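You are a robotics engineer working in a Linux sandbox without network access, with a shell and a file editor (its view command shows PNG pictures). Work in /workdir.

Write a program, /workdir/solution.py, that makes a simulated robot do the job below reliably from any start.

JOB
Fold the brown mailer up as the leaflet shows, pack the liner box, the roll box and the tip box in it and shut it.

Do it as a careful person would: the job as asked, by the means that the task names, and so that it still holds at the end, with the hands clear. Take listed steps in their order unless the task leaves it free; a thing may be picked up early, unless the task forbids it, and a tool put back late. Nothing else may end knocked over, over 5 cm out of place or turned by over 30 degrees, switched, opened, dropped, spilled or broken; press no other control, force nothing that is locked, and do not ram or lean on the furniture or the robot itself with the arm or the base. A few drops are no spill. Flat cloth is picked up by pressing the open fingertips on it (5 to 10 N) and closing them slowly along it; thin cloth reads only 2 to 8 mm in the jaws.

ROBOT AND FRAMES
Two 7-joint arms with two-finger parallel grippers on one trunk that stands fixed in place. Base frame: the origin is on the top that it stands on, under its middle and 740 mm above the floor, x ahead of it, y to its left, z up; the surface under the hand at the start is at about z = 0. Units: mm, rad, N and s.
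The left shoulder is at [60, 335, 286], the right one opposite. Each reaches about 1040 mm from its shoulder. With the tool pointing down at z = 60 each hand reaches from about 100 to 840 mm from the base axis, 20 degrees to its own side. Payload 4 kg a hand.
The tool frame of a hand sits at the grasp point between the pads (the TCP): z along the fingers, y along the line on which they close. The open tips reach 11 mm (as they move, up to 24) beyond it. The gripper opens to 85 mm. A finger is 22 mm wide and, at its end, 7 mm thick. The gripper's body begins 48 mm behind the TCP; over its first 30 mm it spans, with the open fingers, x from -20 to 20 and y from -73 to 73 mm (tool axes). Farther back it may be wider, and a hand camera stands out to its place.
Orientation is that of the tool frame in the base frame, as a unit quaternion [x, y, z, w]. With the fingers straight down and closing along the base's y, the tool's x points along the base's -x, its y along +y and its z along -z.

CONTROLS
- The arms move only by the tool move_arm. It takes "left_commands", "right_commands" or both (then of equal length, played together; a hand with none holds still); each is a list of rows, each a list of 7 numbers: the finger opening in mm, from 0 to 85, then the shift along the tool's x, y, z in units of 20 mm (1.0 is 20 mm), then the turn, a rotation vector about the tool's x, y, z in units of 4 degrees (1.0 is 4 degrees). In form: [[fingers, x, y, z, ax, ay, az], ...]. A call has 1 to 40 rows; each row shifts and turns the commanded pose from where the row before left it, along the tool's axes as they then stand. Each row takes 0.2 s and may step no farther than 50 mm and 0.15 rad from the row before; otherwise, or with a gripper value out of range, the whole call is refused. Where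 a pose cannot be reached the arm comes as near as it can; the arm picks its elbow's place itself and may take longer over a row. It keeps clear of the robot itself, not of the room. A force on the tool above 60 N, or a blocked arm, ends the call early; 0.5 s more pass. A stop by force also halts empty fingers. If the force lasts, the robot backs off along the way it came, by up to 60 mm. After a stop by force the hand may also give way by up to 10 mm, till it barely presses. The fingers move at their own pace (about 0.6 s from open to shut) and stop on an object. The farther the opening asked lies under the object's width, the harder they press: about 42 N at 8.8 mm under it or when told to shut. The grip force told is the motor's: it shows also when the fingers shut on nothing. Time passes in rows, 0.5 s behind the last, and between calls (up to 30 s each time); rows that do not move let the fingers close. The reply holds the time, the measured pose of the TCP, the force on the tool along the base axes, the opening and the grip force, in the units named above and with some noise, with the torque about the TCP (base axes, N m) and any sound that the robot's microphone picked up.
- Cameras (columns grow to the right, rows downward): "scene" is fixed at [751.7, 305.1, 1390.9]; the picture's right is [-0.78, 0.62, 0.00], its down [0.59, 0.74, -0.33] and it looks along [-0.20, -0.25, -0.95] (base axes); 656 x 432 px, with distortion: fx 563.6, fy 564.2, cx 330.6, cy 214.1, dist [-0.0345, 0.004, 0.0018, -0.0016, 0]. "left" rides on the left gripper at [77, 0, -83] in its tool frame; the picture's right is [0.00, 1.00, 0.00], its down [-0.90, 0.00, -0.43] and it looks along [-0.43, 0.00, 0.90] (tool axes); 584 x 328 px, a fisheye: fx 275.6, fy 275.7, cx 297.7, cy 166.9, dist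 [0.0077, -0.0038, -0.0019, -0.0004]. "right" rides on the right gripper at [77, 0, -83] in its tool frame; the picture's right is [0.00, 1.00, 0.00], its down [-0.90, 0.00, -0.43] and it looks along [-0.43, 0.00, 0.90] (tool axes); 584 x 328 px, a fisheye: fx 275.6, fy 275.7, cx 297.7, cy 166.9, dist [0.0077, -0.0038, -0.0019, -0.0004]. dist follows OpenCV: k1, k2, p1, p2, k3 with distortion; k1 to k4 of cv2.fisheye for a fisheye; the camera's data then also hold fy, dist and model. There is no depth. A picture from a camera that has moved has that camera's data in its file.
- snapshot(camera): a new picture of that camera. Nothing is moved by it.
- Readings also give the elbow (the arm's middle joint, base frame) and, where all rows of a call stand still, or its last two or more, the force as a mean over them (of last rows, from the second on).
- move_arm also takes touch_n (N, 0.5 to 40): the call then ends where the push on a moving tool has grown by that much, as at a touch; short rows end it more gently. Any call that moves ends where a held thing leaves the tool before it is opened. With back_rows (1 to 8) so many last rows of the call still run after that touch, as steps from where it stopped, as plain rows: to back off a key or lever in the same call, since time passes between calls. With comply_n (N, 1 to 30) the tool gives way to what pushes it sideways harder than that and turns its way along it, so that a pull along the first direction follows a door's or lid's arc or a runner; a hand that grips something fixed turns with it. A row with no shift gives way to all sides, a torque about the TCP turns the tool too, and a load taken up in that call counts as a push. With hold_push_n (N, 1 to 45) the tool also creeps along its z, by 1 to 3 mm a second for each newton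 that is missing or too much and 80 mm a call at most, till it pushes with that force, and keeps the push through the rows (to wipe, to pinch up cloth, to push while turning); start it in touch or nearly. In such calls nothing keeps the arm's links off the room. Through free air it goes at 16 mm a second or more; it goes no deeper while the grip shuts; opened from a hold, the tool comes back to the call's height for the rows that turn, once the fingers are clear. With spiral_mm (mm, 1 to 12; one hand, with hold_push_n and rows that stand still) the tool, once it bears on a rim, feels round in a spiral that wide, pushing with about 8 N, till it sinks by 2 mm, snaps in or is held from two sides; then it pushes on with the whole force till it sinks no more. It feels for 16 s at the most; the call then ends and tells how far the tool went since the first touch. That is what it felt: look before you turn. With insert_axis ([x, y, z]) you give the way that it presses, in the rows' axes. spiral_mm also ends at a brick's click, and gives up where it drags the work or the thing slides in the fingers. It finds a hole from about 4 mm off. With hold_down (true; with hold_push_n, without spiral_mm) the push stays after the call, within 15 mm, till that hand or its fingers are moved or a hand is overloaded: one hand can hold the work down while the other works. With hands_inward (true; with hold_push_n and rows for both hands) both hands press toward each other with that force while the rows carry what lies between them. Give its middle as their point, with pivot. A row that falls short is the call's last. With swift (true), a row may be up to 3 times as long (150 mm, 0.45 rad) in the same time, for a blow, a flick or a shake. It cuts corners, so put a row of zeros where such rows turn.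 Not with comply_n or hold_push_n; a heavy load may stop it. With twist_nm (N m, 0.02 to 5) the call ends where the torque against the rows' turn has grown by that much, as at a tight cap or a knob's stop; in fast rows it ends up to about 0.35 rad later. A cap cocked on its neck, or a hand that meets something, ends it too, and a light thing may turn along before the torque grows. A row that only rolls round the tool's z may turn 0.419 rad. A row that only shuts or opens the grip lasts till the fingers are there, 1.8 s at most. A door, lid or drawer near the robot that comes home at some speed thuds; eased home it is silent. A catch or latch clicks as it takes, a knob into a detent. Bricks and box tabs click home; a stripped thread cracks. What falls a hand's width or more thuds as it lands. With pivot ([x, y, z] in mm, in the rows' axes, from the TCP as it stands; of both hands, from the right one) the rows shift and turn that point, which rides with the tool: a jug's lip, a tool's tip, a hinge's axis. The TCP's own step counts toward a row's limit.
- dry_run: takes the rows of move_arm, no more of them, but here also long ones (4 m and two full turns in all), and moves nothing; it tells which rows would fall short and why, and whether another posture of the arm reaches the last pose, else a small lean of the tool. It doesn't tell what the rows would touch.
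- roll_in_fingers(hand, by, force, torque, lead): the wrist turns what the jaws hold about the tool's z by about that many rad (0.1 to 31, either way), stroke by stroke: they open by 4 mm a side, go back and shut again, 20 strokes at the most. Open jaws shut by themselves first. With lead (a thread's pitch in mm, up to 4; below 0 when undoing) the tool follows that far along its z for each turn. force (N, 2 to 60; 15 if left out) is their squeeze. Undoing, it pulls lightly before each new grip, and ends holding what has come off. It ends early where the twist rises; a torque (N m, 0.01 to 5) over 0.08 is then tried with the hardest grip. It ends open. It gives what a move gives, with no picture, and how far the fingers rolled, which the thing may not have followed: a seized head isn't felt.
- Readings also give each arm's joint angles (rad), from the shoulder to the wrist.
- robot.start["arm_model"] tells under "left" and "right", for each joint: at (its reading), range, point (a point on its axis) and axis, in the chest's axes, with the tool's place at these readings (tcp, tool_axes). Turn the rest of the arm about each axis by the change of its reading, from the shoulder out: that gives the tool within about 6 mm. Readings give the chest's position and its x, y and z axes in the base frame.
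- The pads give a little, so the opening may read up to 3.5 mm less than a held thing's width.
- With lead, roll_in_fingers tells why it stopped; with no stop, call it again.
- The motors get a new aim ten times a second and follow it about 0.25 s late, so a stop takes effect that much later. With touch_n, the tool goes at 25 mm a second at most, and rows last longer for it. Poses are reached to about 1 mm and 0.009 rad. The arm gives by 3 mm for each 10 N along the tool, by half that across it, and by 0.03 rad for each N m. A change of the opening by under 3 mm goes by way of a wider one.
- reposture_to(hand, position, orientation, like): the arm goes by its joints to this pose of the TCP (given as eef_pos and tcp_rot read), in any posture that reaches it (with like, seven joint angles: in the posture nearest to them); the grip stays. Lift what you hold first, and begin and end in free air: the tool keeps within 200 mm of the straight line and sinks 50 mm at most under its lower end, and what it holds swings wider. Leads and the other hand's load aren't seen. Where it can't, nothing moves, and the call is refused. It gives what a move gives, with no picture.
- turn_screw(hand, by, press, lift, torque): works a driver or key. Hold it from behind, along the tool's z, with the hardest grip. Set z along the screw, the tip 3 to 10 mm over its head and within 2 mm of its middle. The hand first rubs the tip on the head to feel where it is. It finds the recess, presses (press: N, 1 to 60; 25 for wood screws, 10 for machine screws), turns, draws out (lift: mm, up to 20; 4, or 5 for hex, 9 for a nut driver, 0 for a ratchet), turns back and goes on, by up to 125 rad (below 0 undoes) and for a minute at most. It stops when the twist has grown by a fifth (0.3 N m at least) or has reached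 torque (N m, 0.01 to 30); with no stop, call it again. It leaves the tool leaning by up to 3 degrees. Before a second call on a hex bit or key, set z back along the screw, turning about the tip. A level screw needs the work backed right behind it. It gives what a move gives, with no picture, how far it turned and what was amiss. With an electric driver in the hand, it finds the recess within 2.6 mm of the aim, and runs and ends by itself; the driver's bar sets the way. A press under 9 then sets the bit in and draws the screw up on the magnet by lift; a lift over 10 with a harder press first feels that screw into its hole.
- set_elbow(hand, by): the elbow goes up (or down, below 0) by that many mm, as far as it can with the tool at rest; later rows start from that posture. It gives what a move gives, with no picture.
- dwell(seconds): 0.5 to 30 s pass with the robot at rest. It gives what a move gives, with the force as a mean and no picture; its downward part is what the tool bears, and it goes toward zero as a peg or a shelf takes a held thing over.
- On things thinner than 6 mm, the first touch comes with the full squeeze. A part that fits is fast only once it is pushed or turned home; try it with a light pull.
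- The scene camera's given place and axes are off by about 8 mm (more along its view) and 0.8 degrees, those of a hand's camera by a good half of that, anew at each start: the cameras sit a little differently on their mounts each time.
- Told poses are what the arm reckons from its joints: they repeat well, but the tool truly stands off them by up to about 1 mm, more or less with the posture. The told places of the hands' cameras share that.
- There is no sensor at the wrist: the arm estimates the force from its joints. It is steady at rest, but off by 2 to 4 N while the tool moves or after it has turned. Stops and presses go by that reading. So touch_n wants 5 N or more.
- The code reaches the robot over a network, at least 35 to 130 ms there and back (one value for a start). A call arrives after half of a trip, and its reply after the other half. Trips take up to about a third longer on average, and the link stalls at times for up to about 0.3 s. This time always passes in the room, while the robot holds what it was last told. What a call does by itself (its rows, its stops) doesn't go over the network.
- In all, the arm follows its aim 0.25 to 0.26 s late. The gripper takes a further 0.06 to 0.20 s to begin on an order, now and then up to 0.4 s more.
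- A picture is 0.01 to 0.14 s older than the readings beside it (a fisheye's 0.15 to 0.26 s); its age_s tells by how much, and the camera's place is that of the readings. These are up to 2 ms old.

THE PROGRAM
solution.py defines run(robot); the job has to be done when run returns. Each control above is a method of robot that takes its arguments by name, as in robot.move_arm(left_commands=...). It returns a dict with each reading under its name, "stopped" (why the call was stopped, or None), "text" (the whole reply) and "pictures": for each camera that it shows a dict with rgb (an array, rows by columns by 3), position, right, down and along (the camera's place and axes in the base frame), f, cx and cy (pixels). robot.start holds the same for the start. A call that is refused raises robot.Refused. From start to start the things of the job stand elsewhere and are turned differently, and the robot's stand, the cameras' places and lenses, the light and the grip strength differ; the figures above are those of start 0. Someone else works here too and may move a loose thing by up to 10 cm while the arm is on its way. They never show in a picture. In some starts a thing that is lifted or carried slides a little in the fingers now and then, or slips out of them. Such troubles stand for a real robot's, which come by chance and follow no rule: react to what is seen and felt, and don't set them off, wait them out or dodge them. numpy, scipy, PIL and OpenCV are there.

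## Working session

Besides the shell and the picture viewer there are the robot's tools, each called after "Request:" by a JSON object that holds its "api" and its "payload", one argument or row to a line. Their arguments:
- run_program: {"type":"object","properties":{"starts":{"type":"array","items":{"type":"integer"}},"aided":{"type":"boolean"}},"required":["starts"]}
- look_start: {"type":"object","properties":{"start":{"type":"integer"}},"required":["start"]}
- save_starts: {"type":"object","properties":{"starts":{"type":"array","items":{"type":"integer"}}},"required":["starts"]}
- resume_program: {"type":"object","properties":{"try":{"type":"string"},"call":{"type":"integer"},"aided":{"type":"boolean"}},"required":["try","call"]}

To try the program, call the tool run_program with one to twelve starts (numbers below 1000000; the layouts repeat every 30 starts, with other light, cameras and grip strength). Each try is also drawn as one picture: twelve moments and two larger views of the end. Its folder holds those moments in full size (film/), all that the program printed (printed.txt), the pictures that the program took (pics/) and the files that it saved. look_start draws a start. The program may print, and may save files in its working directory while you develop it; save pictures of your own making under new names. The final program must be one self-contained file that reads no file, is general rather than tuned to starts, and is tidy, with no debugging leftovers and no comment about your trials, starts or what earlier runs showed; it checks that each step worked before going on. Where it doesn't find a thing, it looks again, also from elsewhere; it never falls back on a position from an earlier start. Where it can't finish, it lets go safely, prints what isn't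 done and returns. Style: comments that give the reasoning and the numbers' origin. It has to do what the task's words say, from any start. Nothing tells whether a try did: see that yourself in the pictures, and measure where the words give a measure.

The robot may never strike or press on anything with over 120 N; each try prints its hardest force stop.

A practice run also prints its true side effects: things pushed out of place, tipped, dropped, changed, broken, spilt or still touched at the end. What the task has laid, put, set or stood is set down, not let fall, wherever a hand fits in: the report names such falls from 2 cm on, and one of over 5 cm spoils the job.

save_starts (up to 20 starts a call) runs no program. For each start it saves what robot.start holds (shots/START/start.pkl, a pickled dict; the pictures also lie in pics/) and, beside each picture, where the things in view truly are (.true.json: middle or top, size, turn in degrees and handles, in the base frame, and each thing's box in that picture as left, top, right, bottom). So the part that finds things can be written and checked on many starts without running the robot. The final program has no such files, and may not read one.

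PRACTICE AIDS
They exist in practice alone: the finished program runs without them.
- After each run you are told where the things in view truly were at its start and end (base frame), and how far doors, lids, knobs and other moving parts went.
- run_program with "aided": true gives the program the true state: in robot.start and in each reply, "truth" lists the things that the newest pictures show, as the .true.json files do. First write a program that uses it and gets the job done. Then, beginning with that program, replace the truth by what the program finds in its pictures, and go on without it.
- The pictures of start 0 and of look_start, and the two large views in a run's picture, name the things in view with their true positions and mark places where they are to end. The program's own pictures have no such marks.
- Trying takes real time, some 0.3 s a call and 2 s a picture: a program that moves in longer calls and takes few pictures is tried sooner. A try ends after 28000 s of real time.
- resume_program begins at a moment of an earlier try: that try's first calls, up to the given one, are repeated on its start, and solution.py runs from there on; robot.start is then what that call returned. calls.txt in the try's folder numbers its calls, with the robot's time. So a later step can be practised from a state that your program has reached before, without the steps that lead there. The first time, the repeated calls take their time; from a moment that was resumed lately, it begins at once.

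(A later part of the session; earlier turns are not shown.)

```bash
cd /workdir && cat lib0.py lib1.py solution.py
```

```text
import numpy as np, cv2, json, time
from scipy.spatial.transform import Rotation as Rot
np.set_printoptions(precision=1,suppress=True,linewidth=200)
H=('left','right')
def unit(v): v=np.asarray(v,float); return v/np.linalg.norm(v)
def frame(z,x):
    z=unit(z); x=np.asarray(x,float); x=unit(x-z*(x@z)); return np.column_stack([x,np.cross(z,x),z])
def rot(axis,deg): return Rot.from_rotvec(unit(axis)*np.radians(deg)).as_matrix()
def Rx(d): return rot([1,0,0],d)
def Ry(d): return rot([0,1,0],d)
def Rz(d): return rot([0,0,1],d)
def V(*a): return np.array(a,float)
def sind(a): return np.sin(np.radians(a))
def cosd(a): return np.cos(np.radians(a))
def down(xdeg): return frame([0,0,-1],[cosd(xdeg),sind(xdeg),0])
def tipz(g):
    return float(np.interp(g,[0,10,20,30,40,50,60,70,80,85],[24.2,24.1,23.6,22.8,21.7,20.1,18.1,15.6,12.5,10.8]))
class Rig:
    """poses in work frame (o,W)"""
    def __init__(s,robot):
        s.r=robot; s.last=robot.start; s.o=np.zeros(3); s.W=np.eye(3); s.p={}; s.R={}; s.g={}; s.n=0
        for h in H: s.sync(h); s.g[h]=min(85,max(0,robot.start[h+'_finger_gap']))
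    def sync(s,h):
        s.p[h]=np.array(s.last[h+'_eef_pos']); s.R[h]=Rot.from_quat(s.last[h+'_tcp_rot']).as_matrix()
    def setframe(s,o,yaw): s.o=V(o[0],o[1],0); s.W=Rz(yaw)
    def cmd(s,h): return s.W.T@(s.p[h]-s.o), s.W.T@s.R[h], s.g[h]
    def meas(s,h): return s.W.T@(np.array(s.last[h+'_eef_pos'])-s.o), s.W.T@Rot.from_quat(s.last[h+'_tcp_rot']).as_matrix()
    def force(s,h): return s.W.T@np.array(s.last[h+'_contact_force'])
    def play(s,step=40,ang=0.13,quiet=False,**kw):
        paths={h:kw.pop(h) for h in H if h in kw}
        n=max(len(v) for v in paths.values()); rows={h:[] for h in paths}
        for i in range(n):
            seg={};m=1
            for h,v in paths.items():
                p,R,g=v[min(i,len(v)-1)]; p=s.o+s.W@p; R=s.W@R
                rv=Rot.from_matrix(s.R[h].T@R).as_rotvec(); seg[h]=(p,R,g,rv)
                m=max(m,int(np.ceil(max(np.linalg.norm(p-s.p[h])/step,np.linalg.norm(rv)/ang))))
            for h,(p,R,g,rv) in seg.items():
                Rc=s.R[h]
                for k in range(m):
                    gg=s.g[h]+(g-s.g[h])*(k+1)/m
                    rows[h].append([float(a) for a in [gg,*(Rc.T@(p-s.p[h])/m/20),*(np.degrees(rv/m)/4)]])
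                    Rc=Rc@Rot.from_rotvec(rv/m).as_matrix()
                s.p[h],s.R[h],s.g[h]=p,R,g
        N=len(rows[h])
        for i in range(0,N,40):
            s.last=s.r.move_arm(**{h+'_commands':r[i:i+40] for h,r in rows.items()},**kw); s.n+=1
            extra=[l for l in s.last['text'].split('\n') if not l.startswith(('t:','left_','right_','chest','left joints','right joints'))]
            if extra and not quiet: print('   TEXT',extra)
            if s.last['stopped']: break
        for h in paths:
            p,R=s.meas(h); pc,Rc,g=s.cmd(h)
            if not quiet: print(f'#{s.n} {h[0]} cmd',pc,'err',p-pc,'rot',np.degrees(Rot.from_matrix(R@Rc.T).as_rotvec()),'F',s.force(h),'gap',s.last[h+'_finger_gap'],s.last[h+'_grip_force'],s.last['stopped'] or '')
            if s.last['stopped'] or 'hold_push_n' in kw: s.sync(h)
        return s.last
    def snap(s,cam='scene'):
        s.last=s.r.snapshot(camera=cam); s.n+=1; return s.last
    def dwell(s,t=.5):
        s.last=s.r.dwell(seconds=t); s.n+=1; return s.last
    def truth(s,cam='scene'):
        if cam: s.snap(cam)
        T={t['name'].replace('brown mailer','M').strip():t for t in s.last.get('truth',[])}
        o=''
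        if 'M' in T: m=T['M']; o=f"M {s.W.T@(np.array(m['centre'])-s.o)} yaw {m['yaw']} tilt {m['tilt']} "
        print(f'#{s.n} TRUTH',o,', '.join(f"{''.join(w[0] for w in n.split()[1:]).upper() if len(n.split())>2 else n[2:]} {t['now']:.0f}" for n,t in sorted(T.items()) if 'now' in t))
        return T
def at(P,R,g=0,off=(0,0,0)):
    """TCP pose that puts the tip point (+off in tool axes) at P"""
    return (np.asarray(P,float)-R@(V(0,0,tipz(g))+off),R,g)
_log=open('log.txt','w')
def print(*a):
    _log.write(' '.join(str(x) for x in a)+'\n'); _log.flush()
def frame_from_truth(g):
    T={t['name']:t for t in g.last['truth']}; m=T['brown mailer']
    g.setframe(m['centre'][:2],m['yaw']); g.yaw=m['yaw']
import pickle,glob
class Spy:
    def __init__(s,r,g): s.r=r; s.g=g; s.Refused=r.Refused; s.start=r.start
    def __getattr__(s,k): return getattr(s.r,k)
_states={}
def save(g):
    _states[g.n]={k:pickle.loads(pickle.dumps(v)) for k,v in g.__dict__.items() if k not in('r','last')}
    pickle.dump(_states,open('states.pkl','wb'))
def restore(g,run,call):
    S=pickle.load(open(glob.glob(f'/workdir/runs/{run}*/states.pkl')[0],'rb'))
    _states.update({k:v for k,v in S.items() if k<=call}); g.__dict__.update(S[call])
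for _n in('play','snap','dwell'):
    def _w(f):
        def h(s,*a,**k):
            r=f(s,*a,**k); save(s); return r
        return h
    setattr(Rig,_n,_w(getattr(Rig,_n)))
exec(open('/workdir/lib0.py').read())
import re
def play(s,step=40,ang=0.13,quiet=False,**kw):
    paths={h:kw.pop(h) for h in H if h in kw}
    n=max(len(v) for v in paths.values()); rows={h:[] for h in paths}
    for i in range(n):
        seg={};m=1
        for h,v in paths.items():
            p,R,g=v[min(i,len(v)-1)]; p=s.o+s.W@p; R=s.W@R
            rv=Rot.from_matrix(s.R[h].T@R).as_rotvec(); seg[h]=(p,R,g,rv)
            m=max(m,int(np.ceil(max(np.linalg.norm(p-s.p[h])/step,np.linalg.norm(rv)/ang))))
        for h,(p,R,g,rv) in seg.items():
            Rc=s.R[h]
            for k in range(m):
                gg=s.g[h]+(g-s.g[h])*(k+1)/m
                rows[h].append([float(a) for a in [gg,*(Rc.T@(p-s.p[h])/m/20),*(np.degrees(rv/m)/4)]])
                Rc=Rc@Rot.from_rotvec(rv/m).as_matrix()
            s.p[h],s.R[h],s.g[h]=p,R,g
    N=len(rows[h]); txt=''
    for i in range(0,N,40):
        s.last=s.r.move_arm(**{h+'_commands':r[i:i+40] for h,r in rows.items()},**kw); s.n+=1
        extra=[l for l in s.last['text'].split('\n') if not l.startswith(('t:','left_','right_','chest','left joints','right joints'))]
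        extra=[l for l in extra if not l.startswith(('hardest','stops so far')) and 'changed by as much as was asked' not in l]
        if extra: print('   TEXT',' '.join(extra)[:300]); txt+=' '.join(extra)
        if s.last['stopped']: break
    o=f'#{s.n}'
    for h in H:
        p,R=s.meas(h); pc,Rc,g=s.cmd(h); f=s.force(h)
        if h in paths: o+=f' {h[0].upper()} tip {p+R[:,2]*tipz(s.last[h+"_finger_gap"])} err {p-pc} F {np.round(f).astype(int)}'+(f' gap {s.last[h+"_finger_gap"]} {s.last[h+"_grip_force"]}' if 0.5<s.last[h+"_finger_gap"]<84 else '')
        elif np.linalg.norm(f)>4: o+=f' ({h[0]} F {np.round(f).astype(int)})'
        if s.last['stopped'] or 'measured one' in txt or(h in paths and 'hold_push_n' in kw): s.sync(h)
        elif h in paths and np.linalg.norm(p-pc)>3 and np.linalg.norm(f)<4.5 and np.linalg.norm(p-pc)>np.linalg.norm(f): s.sync(h); o+=' RESYNC'
    if not quiet: print(o,s.state())
    save(s)
    return s.last
Rig.play=play
def state(s):
    T={t['name'].replace('brown mailer','M').strip():t for t in s.last.get('truth',[])}
    o='| '
    if 'M' in T:
        m=T['M']; d=s.W.T@(np.array(m['centre'])-s.o); y=(m['yaw']-np.degrees(np.arctan2(s.W[1,0],s.W[0,0]))+180)%360-180
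        if np.abs(d-[0,0,2]).max()>1.2 or abs(y)>.6 or m['tilt']>.6: o+=f"M {np.round(d).astype(int)} y{y:.0f} t{m['tilt']:.0f} "
    S=s.__dict__.setdefault('ang',{})
    for n,t in sorted(T.items()):
        if 'now' in t:
            k=''.join(w[0] for w in n.split()[1:]).upper() if len(n.split())>2 else n[2:]
            if abs(S.get(k,0)-t['now'])>=1.5: o+=f"{k} {t['now']:.0f} "; S[k]=t['now']
    return o
Rig.state=state
def wait(s,t):
    s.dwell(t); print(f'#{s.n} dwell {t}',*[f'{h[0]} F {np.round(s.force(h)).astype(int)}' for h in H],s.state())
Rig.wait=wait
def truthof(g,name): return {t['name']:t for t in g.last['truth']}[name]
def joints(g):
    if 'left_elbow' in g.last: print('   q',*[np.round(np.array(g.last[h+'_joint angles']),2).tolist() for h in H],*[np.array(g.last[h+'_elbow']) for h in H])
def lean(ax,ay,az):
    u=unit([np.tan(np.radians(ax)),np.tan(np.radians(ay)),1]); a=np.cross([0,0,1],u)
    return (rot(a,np.degrees(np.arccos(u[2]))) if np.linalg.norm(a)>1e-9 else np.eye(3))@down(az)
def split(R,h):
    u=-R[:,2]; a=np.cross([0,0,1],u); n=np.linalg.norm(a); rv=a/n*np.arctan2(n,u[2]) if n>1e-9 else np.zeros(3)
    x=Rot.from_rotvec(-rv).as_matrix()@R[:,0]; az=np.degrees(np.arctan2(x[1],x[0])); lo=-130 if h=='right' else -230
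    return rv,(az-lo)%360+lo
def between(g,h,a,b,n=None):
    """poses from a to b, the wrist turning the way round that its last joint allows"""
    r0,a0=split(g.W@a[1],h); r1,a1=split(g.W@b[1],h); n=n or 1+int(abs(a1-a0)//40)
    return [(a[0]+(b[0]-a[0])*u,g.W.T@Rot.from_rotvec(r0+(r1-r0)*u).as_matrix()@down(a0+(a1-a0)*u),a[2]+(b[2]-a[2])*u) for u in np.linspace(0,1,n+1)[1:]]
def up(pose,z): return (V(pose[0][0],pose[0][1],max(z,pose[0][2])),pose[1],pose[2])
def shift(pose,*d): return (pose[0]+V(*d),pose[1],pose[2])
def route(g,h,pose,z=120):
    a=up(g.cmd(h),z); return [a]+between(g,h,a,up(pose,z))+[pose]
def travel(g,z=120,**kw): g.play(**{h:route(g,h,p,z) for h,p in kw.items()},ang=.145,quiet=True)
def low(P,R,gap=0):
    """pose whose lowest finger corner is at height P[2], tip centre over P"""
    c=np.array([(x,y,z) for x in(-11,11) for y,z in((gap/2+7,0),(-gap/2-7,0),(gap/2+12,-5),(-gap/2-12,-5))])
    return at(V(*P)-V(0,0,(c@R.T)[:,2].min()),R,gap)
def feel(g,h,d,n=6):
    g.play(**{h:[shift(g.cmd(h),*d)]},touch_n=n,step=3); return bool(g.last['stopped'])
def press(g,h,depth=11):
    feel(g,h,(0,0,-14)); g.play(**{h:[shift(g.cmd(h),0,0,-depth)]*3},step=4)
def refit(g):
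    for k in range(2):
        T={t['name']:t for t in g.last['truth']}
        if 'brown mailer' in T: break
        g.snap('scene')
    if 'brown mailer' in T: frame_from_truth(g); print('frame',g.o,g.yaw)

def press(g,h,n=25):
    R=g.cmd(h)[1]
    g.play(**{h:[g.cmd(h)]*8},hold_push_n=n,hold_down=True,insert_axis=[float(a) for a in R.T@V(0,0,-1)])
exec(open('/workdir/stages.py').read())
def run(robot):
    g=Rig(robot); restore(g,'032',112); g.play(left=[wallpose(-1,20,14,20)]*2); refit(g); press(g,'left',35)
    release(g,'right'); side1(g,1); side2(g,1); side3(g,1); refit(g)
    full(g,right=[wallpose(1,20,22,20,30)]*3); full(g,right=[wallpose(1,-10,110,10,30)])
    g.play(right=[(g.cmd('right')[0],g.cmd('right')[1],0)]*3,quiet=True); openlid(g,'right')
    g.play(right=[(V(200,-30,200),down(-90),0)],quiet=True)
    full(g,left=[wallpose(-1,20,22,20,30)]*3); full(g,left=[wallpose(-1,-10,130,10,30)]); refit(g)
    w=pick(g,'left','roll box',-20); place(g,'left',w,-33,4,3,8,-90)
    g.play(left=[(V(-200,-30,200),down(-90),60)],quiet=True)
    w=pick(g,'right','tip box',200); place(g,'right',w,33,4,3,-8,-90)
    g.play(right=[(V(200,-30,200),down(-90),60)],quiet=True)
    w=pick(g,'left','liner box',60); place(g,'left',w,0,0,19,0,180); look(g)
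```

```bash
cd /workdir && cat stages.py
```

```text
exec(open('/workdir/lib1.py').read())
def turn27(g):
    frame_from_truth(g); c0,y0=g.o.copy(),g.yaw
    P=lambda s,x,z:at((s*x,134.5,z),down(90+90*s)); Z=-1.8
    travel(g,200,right=P(1,165,10),left=P(-1,165,10))
    g.play(right=[P(1,165,Z),P(1,124,Z)],left=[P(-1,165,Z),P(-1,124,Z)],step=8)
    for k in range(3):
        path={'left':[],'right':[]}
        for u in np.linspace(k/3,(k+1)/3,7)[1:]:
            c=c0+(V(335,0,0)-c0)*u; W=Rz(y0+(-90-y0)*u)
            for h,s in(('right',1),('left',-1)):
                p,R,_=P(s,124,Z); path[h].append((g.W.T@(c+W@p-g.o),g.W.T@W@R,0))
        g.play(**path)
    g.setframe((335,0),-90)
    g.play(right=[P(1,135,Z),P(1,135,60)],left=[P(-1,135,Z),P(-1,135,60)],step=15); refit(g)
def front(g):
    Hd=low((-10,12,6),lean(10,42,180)); X=-30
    travel(g,80,right=Hd,left=at((X,-139,6),down(90),0,(11,0,0)))
    press(g,'right',40)
    feel(g,'left',(0,0,-12)); z=g.cmd('left')[0][2]-24.2; g.play(left=[shift(g.cmd('left'),0,0,.3)],quiet=True)
    feel(g,'left',(0,16,0)); y=g.cmd('left')[0][1]+11; print('edge',y,z)
    def A(a,r,ln,n): return at((X,y+71-r*cosd(a)+n*sind(a),z+1.5+r*sind(a)+n*cosd(a)),lean(0,-ln,90),0,(11,0,0))
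    g.play(left=[A(0,60,0,-1.2)]*3,step=3)
    g.play(left=[A(a,60+a/60,0,-1.2) for a in range(4,29,8)]); g.play(left=[A(a,60+a/60,0,-1.2) for a in range(36,61,8)])
    g.play(left=[A(60,80,0,-1.2),A(40,90,8,0),A(8,85,15,0)],step=15)
    g.play(left=[A(20,58,15,-1.5)]+[A(a,55,15,-1.5) for a in range(30,146,12)]+[A(145,55,15,-1.5)]*3,step=15)
    g.wait(30)
    g.play(left=[A(a,55,15,-1.5) for a in range(135,50,-12)]+[A(60,100,15,0)],step=20)
    g.play(right=[shift(g.cmd('right'),0,20,70)]); refit(g)
def tip(g,h):
    p,R=g.meas(h); return p+R[:,2]*tipz(g.last[h+'_finger_gap'])
def back(g):
    n=unit([.316,.949,0]); E=V(103,232.7,0); R=down(71.6)
    travel(g,130,left=low((45,-20,6),lean(-10,-15,-90)),right=at(E+9*n+V(0,0,6),R,0,(-11,0,0)))
    press(g,'left',40); joints(g)
    feel(g,'right',(0,0,-12)); g.play(right=[shift(g.cmd('right'),0,0,.3)],quiet=True)
    feel(g,'right',-16*n); e=g.cmd('right')[0]-V(0,0,24.2)-11*n; print('edge',e)
    def A(a,pre): return at(V(e[0],e[1]-102.6,e[2]+1.2)+Rx(a)@(V(0,102.6,-1.2)-pre*n),R,0,(-11,0,0))
    g.play(right=[A(0,8)]*3,step=3)
    g.play(right=[A(a,8) for a in range(3,22,6)]); g.play(right=[A(a,8) for a in range(27,46,6)])
    B=lambda x,y,z,ax,ay:at((x,y,z),lean(ax,ay,90),0,(-11,0,0))
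    g.play(right=[A(45,-10),B(106,248,35,10,12),B(106,245,12,18,22)],step=15); g.snap('scene'); print(g.state())
    def C(r,a,x,ax,ay): return B(x,59+r*cosd(a),1.5+r*sind(a),ax,ay)
    g.play(right=[C(170,6,106,18,22),C(165,15,106,18,24),C(162,28,106,18,28)],step=15)
    g.play(right=[C(158,40,106,18,32),C(152,52,106,18,37)],step=15); g.snap('scene'); print(g.state()); joints(g)
    back2(g)
def back2(g):
    B=lambda x,y,z,ax,ay:at((x,y,z),lean(ax,ay,90),0,(-11,0,0))
    g.play(right=[B(50,152,118,10,37)],step=15)
    g.play(right=[B(45,141,70,10,37),B(45,126,32,10,37)],step=10)
    D=lambda a,r=55,ln=32:B(45,59+r*cosd(a)+1.5*sind(a),r*sind(a)+1.5-1.5*cosd(a),10,ln)
    g.play(right=[D(35,62,37),D(48,58,37),D(62,55,37)],step=10)
    g.play(right=[D(a) for a in range(76,125,12)],step=15)
    g.play(right=[D(136),D(147),D(147),D(147)],step=15); g.snap('scene'); print(g.state())
    g.wait(30)
    g.play(right=[D(a) for a in range(135,70,-12)]+[shift(D(75),0,50,30)],step=20)
    g.play(left=[shift(g.cmd('left'),0,0,100)]); refit(g); g.snap('scene'); print(g.state())
HAND={1:'right',-1:'left'}
def corners(R): return np.array([(x,y,z) for x in(-11,11) for y,z in((7,0),(-7,0),(12,-5),(-12,-5))])@R.T
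def earpose(s,t,a,R,wall=85,r=42,z=22):
    W=Rx(t*wall)@Ry(-s*a); P=V(s*95,t*59,1.5)+W@V(s*r,t*z,-1.5); n=W@V(0,0,-1)
    return at(P-n*(corners(R)@n).min(),R)
def hold(g,s,n=30):
    h=HAND[-s]; travel(g,130,**{h:at((-s*36,0,7),down(-90))}); press(g,h,n)
def ears(g,s,top=152,t_hold=30):
    h=HAND[s]
    for t,leans in((-1,[(8,0)]*2+[(12,0)]*7),(1,[(38,8),(38,5),(35,0),(25,0),(15,-3),(15,-5),(15,-8),(15,-10),(15,-10)])):
        P=[earpose(s,t,a,lean(s*l[0],l[1],-90),wall=80 if a<0 else 85) for a,l in zip((-15,0,25,50,80,110,135,top,top),leans)]
        out=shift(P[0],s*45,0,10)
        g.play(**{h:route(g,h,out,110)+[P[0]]},quiet=True)
        g.play(**{h:P[1:5]},step=15); g.play(**{h:P[5:]},step=15)
        if t_hold: g.wait(t_hold)
        g.play(**{h:P[6:3:-1]+[shift(P[4],s*25,0,0),shift(P[4],s*35,0,70)]},step=25)
def release(g,h): g.play(**{h:[shift(g.cmd(h),0,0,15)]},quiet=True); g.sync(h); g.play(**{h:[up(g.cmd(h),130)]})
def SP(s,x,z,tilt,gap=0):
    "outer corner of the inner finger at (x,z)"
    return at((s*x,0,z),lean(s*tilt,0,-90),gap,(0,s*(gap/2+7),0))
def AB(s,A,B):
    d=V(*A)-V(*B); gap=float(np.linalg.norm(d)); m=(V(*A)+V(*B))/2
    return at((s*m[0],0,m[1]),lean(s*np.degrees(np.arctan2(-d[1],d[0])),0,-90),gap)
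def side1(g,s):
    h=HAND[s]; P=lambda *a:SP(s,*a)
    travel(g,110,**{h:P(256,6,0)})
    feel(g,h,(0,0,-12)); z=g.cmd(h)[0][2]-24.2; g.play(**{h:[shift(g.cmd(h),0,0,.3)]},quiet=True)
    feel(g,h,(-s*16,0,0)); x=s*g.cmd(h)[0][0]-7; print('edge',x,z)
    def A(a,r,n=-1.2): return P(x-73+r*cosd(a)-n*sind(a),z+1.5+r*sind(a)+n*cosd(a),0)
    g.play(**{h:[A(0,65)]*3},step=3)
    g.play(**{h:[A(a,65) for a in range(4,29,8)]}); g.play(**{h:[A(a,65) for a in range(36,69,8)]})
    g.play(**{h:[A(68,85),P(240,70,10),P(262,30,25),P(260,8,35)]},step=15); g.snap('scene'); print(g.state())
    g.play(**{h:[P(200,11,35),P(185,20,35)]},step=15)
    C=lambda a,r:P(98.3+r*cosd(a),1.5+r*sind(a),35)
    g.play(**{h:[C(25,90),C(38,92),C(50,95)]},step=15)
    g.play(**{h:[C(62,98),C(74,102),C(85,105)]},step=15); g.snap('scene'); print(g.state())
def side2(g,s):
    h=HAND[s]; P=lambda *a:SP(s,*a)
    g.play(**{h:[P(107,106,35,x) for x in range(10,71,10)]+[P(107,106,35,70)]*2})
    g.play(**{h:[P(90,110,35,70),P(72,110,35,70),AB(s,(117,65),(60,105))]},step=10); g.snap('scene'); print(g.state())
    g.play(**{h:[AB(s,(112,58),(53,92)),AB(s,(107,52),(49,79)),AB(s,(104,46),(49,66))]}); g.snap('scene'); print(g.state())
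    g.play(**{h:[AB(s,(102,42),(53,55)),AB(s,(101,38),(60,45)),AB(s,(101,35),(69,38))]}); g.snap('scene'); print(g.state())
    g.play(**{h:[AB(s,(100.5,33),(78,33)),AB(s,(100.5,32),(84,32)),AB(s,(100.5,32),(84,32))]})
    g.play(**{h:[AB(s,(98,32),(92,32))]*4})
    g.play(**{h:[AB(s,(110,32),(80,32))]*3})
    g.play(**{h:[AB(s,(110,110),(80,110))]}); g.snap('scene'); print(g.state())
def look(g): g.snap('scene'); print(g.state())
def front(g,top=155):
    Hd=low((-10,12,6),lean(10,42,180)); X=-30
    travel(g,80,right=Hd,left=at((X,-139,6),down(90),0,(11,0,0)))
    press(g,'right',40)
    feel(g,'left',(0,0,-12)); z=g.cmd('left')[0][2]-24.2; g.play(left=[shift(g.cmd('left'),0,0,.3)],quiet=True)
    feel(g,'left',(0,16,0)); y=g.cmd('left')[0][1]+11; print('edge',y,z)
    def A(a,r,ln,n,dy=0): return at((X,y+dy+71-r*cosd(a)+n*sind(a),z+1.5+r*sind(a)+n*cosd(a)),lean(0,-ln,90),0,(11,0,0))
    g.play(left=[A(0,60,0,-1.2)]*3,step=3)
    dy=tip(g,'left')[1]+11-y-1
    g.play(left=[A(a,60+a/60,0,-1.2) for a in range(4,61,8)])
    g.play(left=[A(60,80,0,-1.2),A(40,90,8,0),A(8,85,15,0)],step=15)
    g.play(left=[A(20,58,15,-1.5,dy)]+[A(a,55,15,-1.5,dy) for a in range(30,top,12)]+[A(top,55,15,-1.5,dy)]*3,step=15)
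    g.wait(30)
    g.play(left=[A(a,55,15,-1.5,dy) for a in range(top-10,50,-12)]+[A(60,100,15,0)],step=20)
    g.play(right=[shift(g.cmd('right'),0,20,70)]); refit(g)
def back2(g,top=160):
    B=lambda x,y,z,ax,ay:at((x,y,z),lean(ax,ay,90),0,(-11,0,0))
    g.play(right=[B(106,152,119,-8,37),B(50,152,118,-8,37)],step=15)
    g.play(right=[B(45,141,70,10,37),B(45,130,28,10,37),B(45,124,17,10,37)],step=10)
    D=lambda a,r=55,ln=32:B(45,59+r*cosd(a)+1.5*sind(a),r*sind(a)+1.5-1.5*cosd(a),10,ln)
    g.play(right=[D(24,62,37),D(35,61,37),D(48,58,37),D(62,55,37)],step=10)
    g.play(right=[D(a) for a in range(76,137,12)],step=15)
    g.play(right=[D(147),D(top),D(top),D(top)],step=15); look(g)
    g.wait(30)
    g.play(right=[D(a) for a in range(top-10,70,-12)]+[shift(D(75),0,50,30)],step=20)
    g.play(left=[shift(g.cmd('left'),0,0,100)]); refit(g); look(g)
def hold(g,s,n=40):
    h=HAND[-s]; travel(g,130,**{h:at((-s*37,0,7),lean(-s*1,0,-90))}); press(g,h,n)
def earposes(s,t,top=153):
    L=[(0,4),(0,4),(3,3),(6,0),(10,0),(12,0),(12,0),(12,0)] if t<0 else [(52,4),(52,2),(48,0),(40,0),(22,-3),(15,-5),(15,-8),(15,-10)]
    return [earpose(s,t,a,lean(s*l[0],l[1],-90),wall=78 if a<0 else 86,z=26) for a,l in zip((-15,0,25,50,80,110,135,top),L)]
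def ears(g,s):
    h=HAND[s]
    for t in(-1,1):
        P=earposes(s,t)
        out=shift(P[0],s*45,0,10) if t>0 else P[0]
        g.play(**{h:route(g,h,out,110)+[P[0]]},quiet=True)
        g.play(**{h:P[1:5]},step=15); g.play(**{h:P[5:]+P[-1:]},step=15)
        g.wait(30)
        g.play(**{h:P[6:3:-1]+[shift(P[4],s*25,0,0),shift(P[4],s*35,0,70)]},step=25)
def nudge(g,s):
    h=HAND[s]; N=lambda b,x=70:at((s*x,59+215*cosd(b),215*sind(b)),down(-90),0,(11,0,0))
    g.play(**{h:route(g,h,shift(N(33),s*150,0,0),130)+[N(33)]},quiet=True)
    g.play(**{h:[N(b) for b in range(39,82,7)]},step=15); look(g)
    g.play(**{h:[N(66),shift(N(66),0,0,80),shift(N(66),s*80,-150,80)]}); look(g)
    F=lambda y,z=50:at((s*70,y,z),lean(s*5,-3,-90),0,(-11,0,0))
    travel(g,110,**{h:F(-100)}); g.play(**{h:[F(-60)]*2},step=10)
    g.play(**{h:[F(-80),F(-80,110)]},step=10); look(g)
def back(g):
    n=unit([.316,.949,0]); E=V(103,232.7,0); R=down(71.6)
    travel(g,130,left=low((45,-20,6),lean(-10,-15,-90)),right=at(E+9*n+V(0,0,6),R,0,(-11,0,0)))
    press(g,'left',40)
    feel(g,'right',(0,0,-12)); g.play(right=[shift(g.cmd('right'),0,0,.3)],quiet=True)
    feel(g,'right',-16*n); e=g.cmd('right')[0]-V(0,0,24.2)-11*n; print('edge',e)
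    def A(a,pre): return at(V(e[0],e[1]-102.6,e[2]+1.2)+Rx(a)@(V(0,102.6,-1.2)-pre*n),R,0,(-11,0,0))
    g.play(right=[A(0,8)]*3,step=3,quiet=True)
    g.play(right=[A(a,8) for a in range(3,46,6)])
    B=lambda x,y,z,ax,ay:at((x,y,z),lean(ax,ay,90),0,(-11,0,0))
    g.play(right=[A(45,-10),B(106,248,35,10,12),B(106,245,12,18,22)],step=15)
    def C(r,a,x,ax,ay): return B(x,59+r*cosd(a),1.5+r*sind(a),ax,ay)
    g.play(right=[C(170,6,106,18,22),C(165,15,106,18,24),C(162,28,106,18,28),C(158,40,106,18,32),C(152,52,106,18,37)],step=15)
    back2(g)
def earposes(s,t,top=153):
    if t<0: L=[(-45,42,28,0,4),(-20,42,28,0,4),(0,42,28,0,4),(25,42,28,3,3),(50,42,28,6,0),(80,42,28,8,0),(110,42,28,10,0),(135,42,28,10,0),(top,42,28,10,0)]
    else: L=[(-40,52,30,28,-5),(-20,52,30,28,-8),(0,52,30,28,-12),(25,50,30,27,-15),(50,47,30,22,-15),(80,44,28,16,-12),(110,42,28,12,-10),(135,42,28,10,-10),(top,42,28,10,-12)]
    return [earpose(s,t,a,lean(s*ax,ay,90-90*s),wall=82 if a<-30 else 87,r=r,z=z) for a,r,z,ax,ay in L]
def ears(g,s,holds=(30,30)):
    h=HAND[s]
    for t,w in zip((-1,1),holds):
        P=earposes(s,t)
        out=shift(P[0],s*45,0,10) if t>0 else P[0]
        g.play(**{h:route(g,h,out,110)+[P[0]]},quiet=True); joints(g)
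        g.play(**{h:P[1:5]},step=15); g.play(**{h:P[5:]+P[-1:]},step=15)
        g.dwell(w)
        g.play(**{h:P[7:4:-1]+[shift(P[5],s*25,0,0),shift(P[5],s*45,0,70)]},step=25)
def nudge(g,s):
    h=HAND[s]; N=lambda b,x=70:at((s*x,59+215*cosd(b),215*sind(b)),down(-90),0,(11,0,0))
    g.play(**{h:route(g,h,shift(N(33),s*150,0,0),130)+[N(33)]},quiet=True)
    g.play(**{h:[N(b) for b in range(39,82,7)]},step=15); look(g)
    g.play(**{h:[N(60),shift(N(60),0,0,100),shift(N(60),s*80,-150,100)]},quiet=True); look(g)
    F=lambda y,z=50:at((s*75,y,z),lean(s*8,-3,-90),0,(-11,0,0))
    travel(g,110,**{h:F(-100)}); g.play(**{h:[F(-60)]*2},step=10)
    g.play(**{h:[F(-80),F(-80,110)]},step=10); look(g)
def side1(g,s):
    h=HAND[s]; P=lambda *a:SP(s,*a)
    travel(g,110,**{h:P(256,6,0)})
    feel(g,h,(0,0,-12)); z=g.cmd(h)[0][2]-24.2; g.play(**{h:[shift(g.cmd(h),0,0,.3)]},quiet=True)
    feel(g,h,(-s*16,0,0)); x=s*g.cmd(h)[0][0]-7; print('edge',x,z)
    def A(a,r,n=-1.2): return P(x-73+r*cosd(a)-n*sind(a),z+1.5+r*sind(a)+n*cosd(a),0)
    g.play(**{h:[A(0,66)]*3},step=3,quiet=True)
    g.play(**{h:[A(a,66) for a in range(4,69,8)]})
    g.play(**{h:[A(68,85),P(240,70,5),P(258,30,12),P(255,10,15)]},step=15)
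    g.play(**{h:[P(230,12,15),P(215,24,20),P(200,36,24),P(186,48,28)]},step=15)
    C=lambda a,r,l=35:P(98.3+r*cosd(a),1.5+r*sind(a),l)
    g.play(**{h:[C(38,100,32),C(50,100)]},step=15)
    g.play(**{h:[C(62,100),C(74,102),C(85,105)]},step=15); look(g)
def side2(g,s):
    h=HAND[s]; P=lambda *a:SP(s,*a)
    g.play(**{h:[P(107,106,35,x) for x in range(10,71,10)]+[P(107,106,35,70)]*2},quiet=True)
    g.play(**{h:[P(90,110,35,70),P(72,110,35,70),AB(s,(117,65),(60,105))]},step=10); look(g)
    g.play(**{h:[AB(s,(112,58),(53,92)),AB(s,(107,52),(49,79)),AB(s,(104,46),(49,66))]}); look(g)
    g.play(**{h:[AB(s,(102,42),(53,55)),AB(s,(101,38),(60,45)),AB(s,(101,35),(69,38))]}); look(g)
    g.play(**{h:[AB(s,(100.5,33),(78,33)),AB(s,(100.5,32),(84,32)),AB(s,(100.5,32),(84,32))]})
    g.play(**{h:[AB(s,(98,32),(92,32))]*4}); look(g)
    g.play(**{h:[AB(s,(110,32),(80,32))]*3})
    g.play(**{h:[AB(s,(110,110),(80,110))]}); look(g)
_play=Rig.play
def play(s,*a,**k):
    r=_play(s,*a,**k)
    if r['stopped'] and 'touch_n' not in k and 'held thing' not in r['stopped']: raise RuntimeError(r['stopped'])
    return r
Rig.play=play
def earposes(s,t,top=153):
    az=90-90*s
    if t<0:
        S=[at((s*135,y,32),lean(0,4,az)) for y in(-114,-92)]
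        L=[(0,42,30,0,4),(25,42,30,3,3),(50,42,30,6,0),(80,42,30,8,0),(110,42,30,10,0),(135,42,30,10,0),(top,42,30,10,3)]
    else:
        S=[at((s*149,y,33),lean(s*31,-14,az)) for y in(112,92)]
        L=[(0,52,30,30,-12),(25,50,30,27,-10),(50,47,30,21,-9),(80,44,30,15,-9),(110,42,30,12,-7),(135,42,30,10,-7),(top,42,30,10,-10)]
    return S+[earpose(s,t,a,lean(s*ax,ay,az),wall=87,r=r,z=z) for a,r,z,ax,ay in L]
def earposes(s,t,top=153):
    az=90-90*s
    if t<0:
        S=[at((s*138,y,27),lean(-s*9,-10,az)) for y in(-114,-92)]
        L=[(0,44,26,-7,-10),(25,44,26,-2,-10),(50,43,27,3,-7),(80,42,30,8,-2),(110,42,30,10,2),(135,42,30,10,4),(top,42,30,10,5)]
    else:
        S=[at((s*149,y,30),lean(s*31,-12,az)) for y in(112,92)]
        L=[(0,52,27,30,-9),(25,50,27,27,-8),(50,47,28,22,-9),(80,44,30,15,-9),(110,42,30,12,-7),(135,42,30,10,-7),(top,42,30,10,-10)]
    return S+[earpose(s,t,a,lean(s*ax,ay,az),wall=87,r=r,z=z) for a,r,z,ax,ay in L]
def earposes(s,t,top=153):
    if t<0:
        az=-90
        S=[at((s*140,y,11),lean(-s*10,-13,az)) for y in(-114,-92)]
        L=[(0,48,12,-9,-13),(25,48,15,-3,-13),(50,46,24,4,-10),(80,42,28,10,-3),(110,42,28,12,2),(135,42,28,12,4),(top,42,28,12,5)]
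    else:
        az=90-90*s
        S=[at((s*146,y,22),lean(s*32,-10,az)) for y in(112,92)]
        L=[(0,50,20,31,-7),(25,50,23,28,-7),(50,47,28,22,-9),(80,44,30,15,-9),(110,42,30,12,-7),(135,42,30,10,-7),(top,42,30,10,-10)]
    return S+[earpose(s,t,a,lean(s*ax,ay,az),wall=89 if a<30 else 87,r=r,z=z) for a,r,z,ax,ay in L]
def ears(g,s,holds=(30,30)):
    h=HAND[s]
    for t,w in zip((1,-1),holds):
        P=earposes(s,t)
        out=shift(P[0],s*45,0,10) if t>0 else P[0]
        g.play(**{h:route(g,h,out,110)+[P[0]]},quiet=True)
        g.play(**{h:P[1:5]},step=10); g.play(**{h:P[5:]+P[-1:]},step=15)
        g.dwell(w)
        g.play(**{h:P[7:4:-1]+[shift(P[5],s*25,0,0),shift(P[5],s*45,0,70)]},step=25)
def hold(g,s,n=40):
    h=HAND[-s]; travel(g,130,**{h:low((-s*37,-3,6),lean(-s*1,-17,-90))}); press(g,h,n)
def nudge(g,s,top=116):
    h=HAND[s]; N=lambda b,x=70:at((s*x,59+215*cosd(b),215*sind(b)),down(-90),0,(11,0,0))
    L=lambda b,x=70:at((s*x,56.5+150*cosd(b)+1.5*sind(b),72.5+150*sind(b)),down(-90),0,(11,0,0))
    g.play(**{h:route(g,h,shift(N(33),s*150,0,0),130)+[N(33)]},quiet=True)
    g.play(**{h:[N(b) for b in range(39,82,7)]+[L(90),L(100),L(108),L(top),L(top)]},step=15); look(g)
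    g.play(**{h:[L(100),L(85),L(65),shift(L(65),0,0,70),shift(L(65),s*130,-100,70)]},quiet=True); look(g)
    F=lambda y,z=50:at((s*75,y,z),lean(s*8,-3,-90),0,(-11,0,0))
    travel(g,110,**{h:F(-100)}); g.play(**{h:[F(-60)]*2},step=10,quiet=True)
    g.play(**{h:[F(-80),F(-80,110)]},step=10); look(g)
def SP(s,x,z,tilt,gap=0,y=-6):
    return at((s*x,y,z),lean(s*tilt,0,-90),gap,(0,s*(gap/2+7),0))
def AB(s,A,B,y=-6):
    d=V(*A)-V(*B); gap=float(np.linalg.norm(d)); m=(V(*A)+V(*B))/2
    return at((s*m[0],y,m[1]),lean(s*np.degrees(np.arctan2(-d[1],d[0])),0,-90),gap)
def side2(g,s):
    h=HAND[s]; P=lambda *a:SP(s,*a)
    g.play(**{h:[P(107,106,35,x) for x in range(10,71,10)]+[P(107,106,35,70)]*2},quiet=True)
    g.play(**{h:[P(90,110,35,70),P(72,110,35,70),AB(s,(117,65),(60,105))]},step=10)
    g.play(**{h:[AB(s,(112,58),(53,92)),AB(s,(107,52),(49,79)),AB(s,(104,46),(49,66)),AB(s,(102,42),(53,55)),AB(s,(101,38),(60,45)),AB(s,(101,35),(69,38))]})
    g.play(**{h:[AB(s,(100.5,33),(78,33)),AB(s,(100.5,32),(84,32)),AB(s,(100.5,32),(84,32))]+[AB(s,(100,32),(89,32))]*3}); look(g)
def side3(g,s):
    h=HAND[s]; Q=lambda y,z,t,gap=7:at((s*95,y,z),lean(0,-t,-90),gap)
    g.play(**{h:[Q(8,28,10,11),Q(20,20,20,11),Q(20,20,20,7),Q(20,20,20,7)]})
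    for z in(10,6,2): g.play(**{h:[Q(20,z,20)]*3},step=3)
    g.wait(3); look(g)
    g.play(**{h:[Q(20,14,20),Q(20,20,20,30),Q(20,20,20,30)]})
    g.play(**{h:[Q(-6,110,0,30)]}); look(g)
def full(g,**kw):
    "play, and go on to the last pose if only the grip's watch stopped it"
    for k in range(3):
        g.play(**kw)
        if not g.last['stopped']: return
        kw={a:(b[-1:]*2 if a in H else b) for a,b in kw.items()}
def wallpose(s,y,z,t,gap=7): return at((s*95,y,z),lean(0,-t,-90),gap)
def side3(g,s):
    h=HAND[s]; Q=lambda *a:wallpose(s,*a)
    full(g,**{h:[Q(-6,32,0,7)]*2+[Q(8,26,10,7),Q(20,18,20,7),Q(20,18,20,7)]})
    press(g,h,35); look(g)
def thing(g,name):
    for c in(None,'scene','left','right'):
        if c: g.snap(c)
        T={t['name']:t for t in g.last['truth']}
        if name in T: t=T[name]; return g.W.T@(V(*t['centre'])-g.o),t['yaw']-g.yaw,t['size']
def pick(g,h,name,az0):
    c,yaw,size=thing(g,name); w=size[1]
    az=az0+(yaw-az0+90)%180-90
    P=lambda z,gap:(V(c[0],c[1],z+tipz(w)),down(az),gap)
    travel(g,150,**{h:P(30,w+24)}); joints(g)
    g.play(**{h:[P(5,w+24)]},step=10,quiet=True); g.play(**{h:[P(5,w-6)]*4}); g.play(**{h:[P(120,w-6)]}); return w
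def place(g,h,w,x,y,z,tilt,az):
    R=lean(tilt,0,az); P=lambda dz,gap:(V(x,y,z+5+dz)-R[:,2]*tipz(w),R,gap)
    travel(g,150,**{h:P(100,w-6)}); g.play(**{h:[P(12,w-6)]},step=15,quiet=True)
    feel(g,h,(0,0,-16),5); p=g.cmd(h)
    full(g,**{h:[(p[0],p[1],w+6)]*3}); full(g,**{h:[(p[0]-R[:,2]*110,p[1],w+6)]},step=20)
def openlid(g,h):
    L=lambda b:at((0,59+105*cosd(b),72.5+105*sind(b)),lean(0,-5,-90),0,(-11,0,0))
    travel(g,200,**{h:shift(L(90),0,-35,0)}); g.play(**{h:[L(b) for b in range(90,44,-9)]},step=20); look(g)
    g.play(**{h:[L(60),L(80),shift(L(90),0,-30,0)]},step=25); look(g)
```

```bash
cd /workdir && cat geo.py chk.py vis.py mont.py lg lay.py; ls runs runs/033*; ls runs/033*/film
```

```text
import numpy as np, cv2
src=open('/workdir/lib0.py').read().split('class Rig')[0]; exec(src)
def at(P,R,g=0,off=(0,0,0)): return (np.asarray(P,float)-R@(V(0,0,tipz(g))+off),R,g)
def hand_boxes(g):
    t=tipz(g); B=[]   # name,x0,x1,y0,y1,z0,z1 tool frame
    for s in(1,-1):
        def add(n,x,y0,y1,z0,z1): B.append((n,-x,x,*sorted((s*y0,s*y1)),z0,z1))
        add('pad',11,g/2,g/2+7,t-37,t); add('back',11,g/2+7,g/2+12,t-44,t-5)
        w0=g/2+30; w1=np.interp(g,[0,40,85],[62,67,73])
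        for k in range(6):
            z1=t-46+(-68-t+46)*k/6; z0=t-46+(-68-t+46)*(k+1)/6; w=w0+(w1-w0)*(k+1)/6
            add('link',14,g/2*(1-k/6),w,z0,z1); add('link',19.5,g/2*(1-k/6),w-14,z0,z1)
        add('link',14,0,w1,-85,-68)
    B+=[('palm',-20,20,-40,40,-80,-48),('cam',0,98,-22,22,-115,-80),('block',-53,0,-25,25,-122,-80),('vis',0,90,-45,45,-181,-136)]
    return B
def hand_sdf(pose,P):
    p,R,g=pose; q=(P-p)@R; D={}
    for n,x0,x1,y0,y1,z0,z1 in hand_boxes(g):
        d=np.maximum(V(x0,y0,z0)-q,q-V(x1,y1,z1)); d=np.linalg.norm(np.maximum(d,0),axis=1)+np.minimum(d.max(1),0); D[n]=min(D.get(n,1e9),d.min())
    for n,r,z0,z1 in(('body',38,-136,-80),('wrist',46,-350,-136)):
        d=np.stack([np.hypot(q[:,0],q[:,1])-r,np.maximum(z0-q[:,2],q[:,2]-z1)],1); D[n]=(np.linalg.norm(np.maximum(d,0),axis=1)+np.minimum(d.max(1),0)).min()
    return D
def hand_pts(pose):
    p,R,g=pose; P=[]
    for n,x0,x1,y0,y1,z0,z1 in hand_boxes(g):
        P.append(np.stack(np.meshgrid(*[np.linspace(a,b,2+int((b-a)/12)) for a,b in((x0,x1),(y0,y1),(z0,z1))]),-1).reshape(-1,3))
    t=np.linspace(0,6.28,24)
    for z in np.arange(-80,-351,-10): r=38 if z>-136 else 46; P.append(np.stack([r*np.cos(t),r*np.sin(t),z+0*t],1))
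    return np.vstack(P)@R.T+p
def fill(poly,st=4):
    poly=np.array(poly,float); lo,hi=poly.min(0),poly.max(0)
    G=np.stack(np.meshgrid(np.arange(lo[0],hi[0],st),np.arange(lo[1],hi[1],st)),-1).reshape(-1,2)
    G=[q for q in G if cv2.pointPolygonTest(poly.astype(np.float32),tuple(map(float,q)),False)>=0]
    for a,b in zip(poly,np.roll(poly,-1,0)): G+=list(np.linspace(a,b,2+int(np.linalg.norm(b-a)/2)))
    G=np.array(G); return np.column_stack([G,np.full(len(G),1.5)])
def rect(x0,x1,y0,y1): return[(x0,y0),(x1,y0),(x1,y1),(x0,y1)]
PAN={'B':(None,None,None,rect(-98,98,-59,59)),'FW':('B',(0,-59),(-1,0),rect(-96.5,96.5,-130,-59)),'BW':('B',(0,59),(1,0),rect(-96.5,96.5,59,130)),
 'lid':('BW',(0,130.1),(1,0),rect(-87,87,130,244.6)),'TF':('lid',(0,244.6),(1,0),[(-83,244.6),(83,244.6),(83,295),(70,309),(-70,309),(-83,295)])}
for s,n in((1,'R'),(-1,'L')):
    m=lambda P,t=1:[(s*x,t*y) for x,y in P]; ear=[(95,62),(150,62),(150,112),(125,126),(95,129)]
    PAN[n+'FE']=('FW',(95*s,0),(0,-s),m(ear,-1)); PAN[n+'BE']=('BW',(95*s,0),(0,-s),m(ear))
    PAN[n+'LW']=('lid',(87*s,0),(0,-s),m([(87,133),(100,135),(125,150),(150,182),(150,217),(87,238)]))
    PAN[n+'OW']=('B',(98.3*s,0),(0,-s),m(rect(98.3,169.3,-60,60))); PAN[n+'WT']=(n+'OW',(169.3*s,0),(0,-s),m(rect(169.3,176,-57,57)))
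    PAN[n+'IW']=(n+'WT',(176*s,0),(0,-s),m([(176,-57),(246.5,-53),(246.5,53),(176,57)]))
PTS={k:fill(v[3]) for k,v in PAN.items()}
def move(k,P,A):
    while PAN[k][0]:
        par,o,ax,_=PAN[k]; o=V(*o,1.5); P=(P-o)@rot([*ax,0],A.get(k,A.get(k[1:],0))).T+o; k=par
    return P
def clear(pose,A,lim=8,skip=()):
    o=[]
    for k in PAN:
        if k in skip or k=='B': continue
        D=hand_sdf(pose,move(k,PTS[k],A))
        o+=[f'{k}:{n} {d-1.5:.0f}' for n,d in D.items() if d-1.5<lim and(n!='back' or d<D['pad']-1)]
    P=hand_pts(pose); s=-(P-pose[0])@pose[1][:,2]; z=P[s>20,2].min()
    if z<lim+3:o.append(f'table {z:.0f}')
    return ', '.join(o)
def hh(a,b):
    D=hand_sdf(a,hand_pts(b)); n=min(D,key=D.get); return f'HH {n} {D[n]:.0f}'
def lean(ax,ay,az):
    """hand whose body leans ax deg toward +X and ay toward +Y, camera azimuth az"""
    u=unit([np.tan(np.radians(ax)),np.tan(np.radians(ay)),1]); a=np.cross([0,0,1],u)
    return (rot(a,np.degrees(np.arccos(u[2]))) if np.linalg.norm(a)>1e-9 else np.eye(3))@down(az)
def wrist(pose,h,c=(335,0)):
    p,R,g=pose; w=p-309.5*R[:,2]; b=V(c[0]+w[1],c[1]-w[0],w[2]); return f'W{np.round(b).astype(int)} d{np.linalg.norm(b-V(60,335 if h=="left" else -335,286)):.0f}'
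exec(open('geo.py').read())
src=open('stages.py').read()
import re
def grab(n): return [m for m in re.findall(r'(?ms)^def .*?(?=^\S|\Z)',src) if m.startswith('def '+n+'(')][-1]
for n in('corners','earpose','earposes','SP','AB'): exec(grab(n))
import numpy as np, cv2, json, glob
def load(f):
    d=json.load(open(f[:-4]+'.json')); d['rgb']=cv2.imread(f)[:,:,::-1]; return d
def project(c,P):
    P=np.asarray(P,float); A=np.array([c['right'],c['down'],c['along']]); q=(P-np.array(c['position']))@A.T
    k=c['dist']
    if c['model']=='fisheye':
        r=np.hypot(q[...,0],q[...,1])+1e-9; t=np.arctan2(r,q[...,2]); t2=t*t
        s=t*(1+t2*(k[0]+t2*(k[1]+t2*(k[2]+t2*k[3]))))/r
        x,y=q[...,0]*s,q[...,1]*s
    else:
        a,b=q[...,0]/q[...,2],q[...,1]/q[...,2]; r2=a*a+b*b; s=1+r2*(k[0]+r2*(k[1]+r2*k[4]))
        x=a*s+2*k[2]*a*b+k[3]*(r2+2*a*a); y=b*s+k[2]*(r2+2*b*b)+2*k[3]*a*b
    return np.stack([c['cx']+c['f']*x,c['cy']+c['fy']*y],-1)
def ortho(c,o,X,Y,xr,yr,res):
    xs=np.arange(xr[0],xr[1],res); ys=np.arange(yr[1],yr[0],-res)
    P=o+xs[None,:,None]*X+ys[:,None,None]*Y
    uv=project(c,P).astype(np.float32)
    return cv2.remap(np.ascontiguousarray(c['rgb']),uv[...,0],uv[...,1],cv2.INTER_CUBIC)
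def grid(im,xr,yr,res,st=10):
    im=im.copy(); ov=im.copy()
    for x in range(int(np.ceil(xr[0]/st)*st),xr[1],st):
        u=int(round((x-xr[0])/res)); cv2.line(ov,(u,0),(u,im.shape[0]),(0,255,255) if x%50==0 else (255,255,255),1)
    for y in range(int(np.ceil(yr[0]/st)*st),yr[1],st):
        v=int(round((yr[1]-y)/res)); cv2.line(ov,(0,v),(im.shape[1],v),(0,255,255) if y%50==0 else (255,255,255),1)
    im=cv2.addWeighted(im,.8,ov,.2,0)
    for x in range(int(np.ceil(xr[0]/50)*50),xr[1],50): cv2.putText(im,str(x),(int((x-xr[0])/res),12),0,.45,(255,255,0),1)
    for y in range(int(np.ceil(yr[0]/50)*50),yr[1],50): cv2.putText(im,str(y),(0,int((yr[1]-y)/res)),0,.45,(255,255,0),1)
    return im
import sys,glob,cv2,numpy as np
# mont.py run cam [first last] [crop x0 y0 x1 y1] 
run=sorted(glob.glob('runs/*'))[-1] if sys.argv[1]=='-' else glob.glob('runs/'+sys.argv[1]+'*')[0]
f=sorted(glob.glob(f'{run}/pics/*{sys.argv[2]}.png')); a=[int(x) for x in sys.argv[3:]]
f=f[a[0]:(a[1] or None)] if a else f
o=[]
for x in f:
    im=cv2.imread(x)
    if len(a)>2: im=im[a[3]:a[5],a[2]:a[4]]
    w=440 if len(f)>4 else 640
    im=cv2.resize(im,(w,int(w*im.shape[0]/im.shape[1])),interpolation=cv2.INTER_CUBIC)
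    im=cv2.resize(im,(w,o[0].shape[0])) if o else im
    im=np.clip(im*1.3,0,255).astype(np.uint8)
    cv2.putText(im,x.split('/')[-1][:-4],(2,14),0,.5,(0,255,255),1); o.append(im)
k=3 if len(f)>4 else min(2,len(f))
while len(o)%k: o.append(o[0]*0)
cv2.imwrite('v/a.png',np.vstack([np.hstack(o[i:i+k]) for i in range(0,len(o),k)]))
#!/bin/bash
cat $(ls -d /workdir/runs/* | tail -1)/log.txt | sed -E 's/ +/ /g; s/\[ /[/g; s/ \]/]/g; s/\([lr] F[^)]*\)//; s/ t0 / /' | grep -v '^| *$'
import sys,json,numpy as np,cv2
from vis import *
half=[(0,-130),(96,-130),(125,-126),(150,-112),(150,-60),(246,-55),(246,55),(150,60),(150,112),(125,126),(96,130),(100,135),(125,150),(150,182),(150,217),(87,238),(83,300),(70,309)]
OUT=np.array(half+[(-x,y) for x,y in half[::-1]],float)
def tr(c,yaw,P):
    a=np.radians(yaw); return np.array(c)+P@np.array([[np.cos(a),np.sin(a)],[-np.sin(a),np.cos(a)]])
o=[];res=3.6
xr=(-750,500);yr=(-100,900)
for n in map(int,sys.argv[1:]):
    c=load(f'shots/{n}/pics/000_scene.png')
    im=ortho(c,np.zeros(3),np.array([0,-1,0.]),np.array([1.,0,0]),(-500,750),yr,res).copy()
    im=np.clip(im*(150/np.percentile(im,80)),0,255).astype(np.uint8)
    px=lambda P:np.stack([(-P[:,1]+500)/res,(900-P[:,0])/res],1).astype(np.int32)
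    cv2.polylines(im,[px(tr((335,0),-90,OUT))],True,(0,255,0),1)
    t=np.linspace(0,6.3,60); cv2.polylines(im,[px(np.stack([387+268*np.cos(t),268*np.sin(t)],1))],True,(255,0,0),1)
    cv2.putText(im,str(n),(3,14),0,.5,(255,255,0),1); o.append(im[:,:,::-1])
while len(o)%4:o.append(o[0]*0)
cv2.imwrite('v/a.png',np.vstack([np.hstack(o[i:i+4]) for i in range(0,len(o),4)]))
runs:
003_start0
004_start0
005_start0
006_start0
007_start0
008_start16
009_start16
010_start16
011_start16
012_start16
013_start4
014_start16
015_start11
016_start11
017_start27
018_start27
019_start27
020_start27
021_start27
022_start27
023_start27
024_start27
025_start27
026_start27
027_start27
028_start27
029_start27
030_start27
031_start27
032_start27
033_start27

runs/033_start27:
calls.txt
film
film.png
log.txt
pics
printed.txt
solution.py
states.pkl
00_288s.png
01_304s.png
02_321s.png
03_340s.png
04_359s.png
05_376s.png
06_389s.png
07_397s.png
08_399s.png
09_422s.png
10_446s.png
11_455s.png
```

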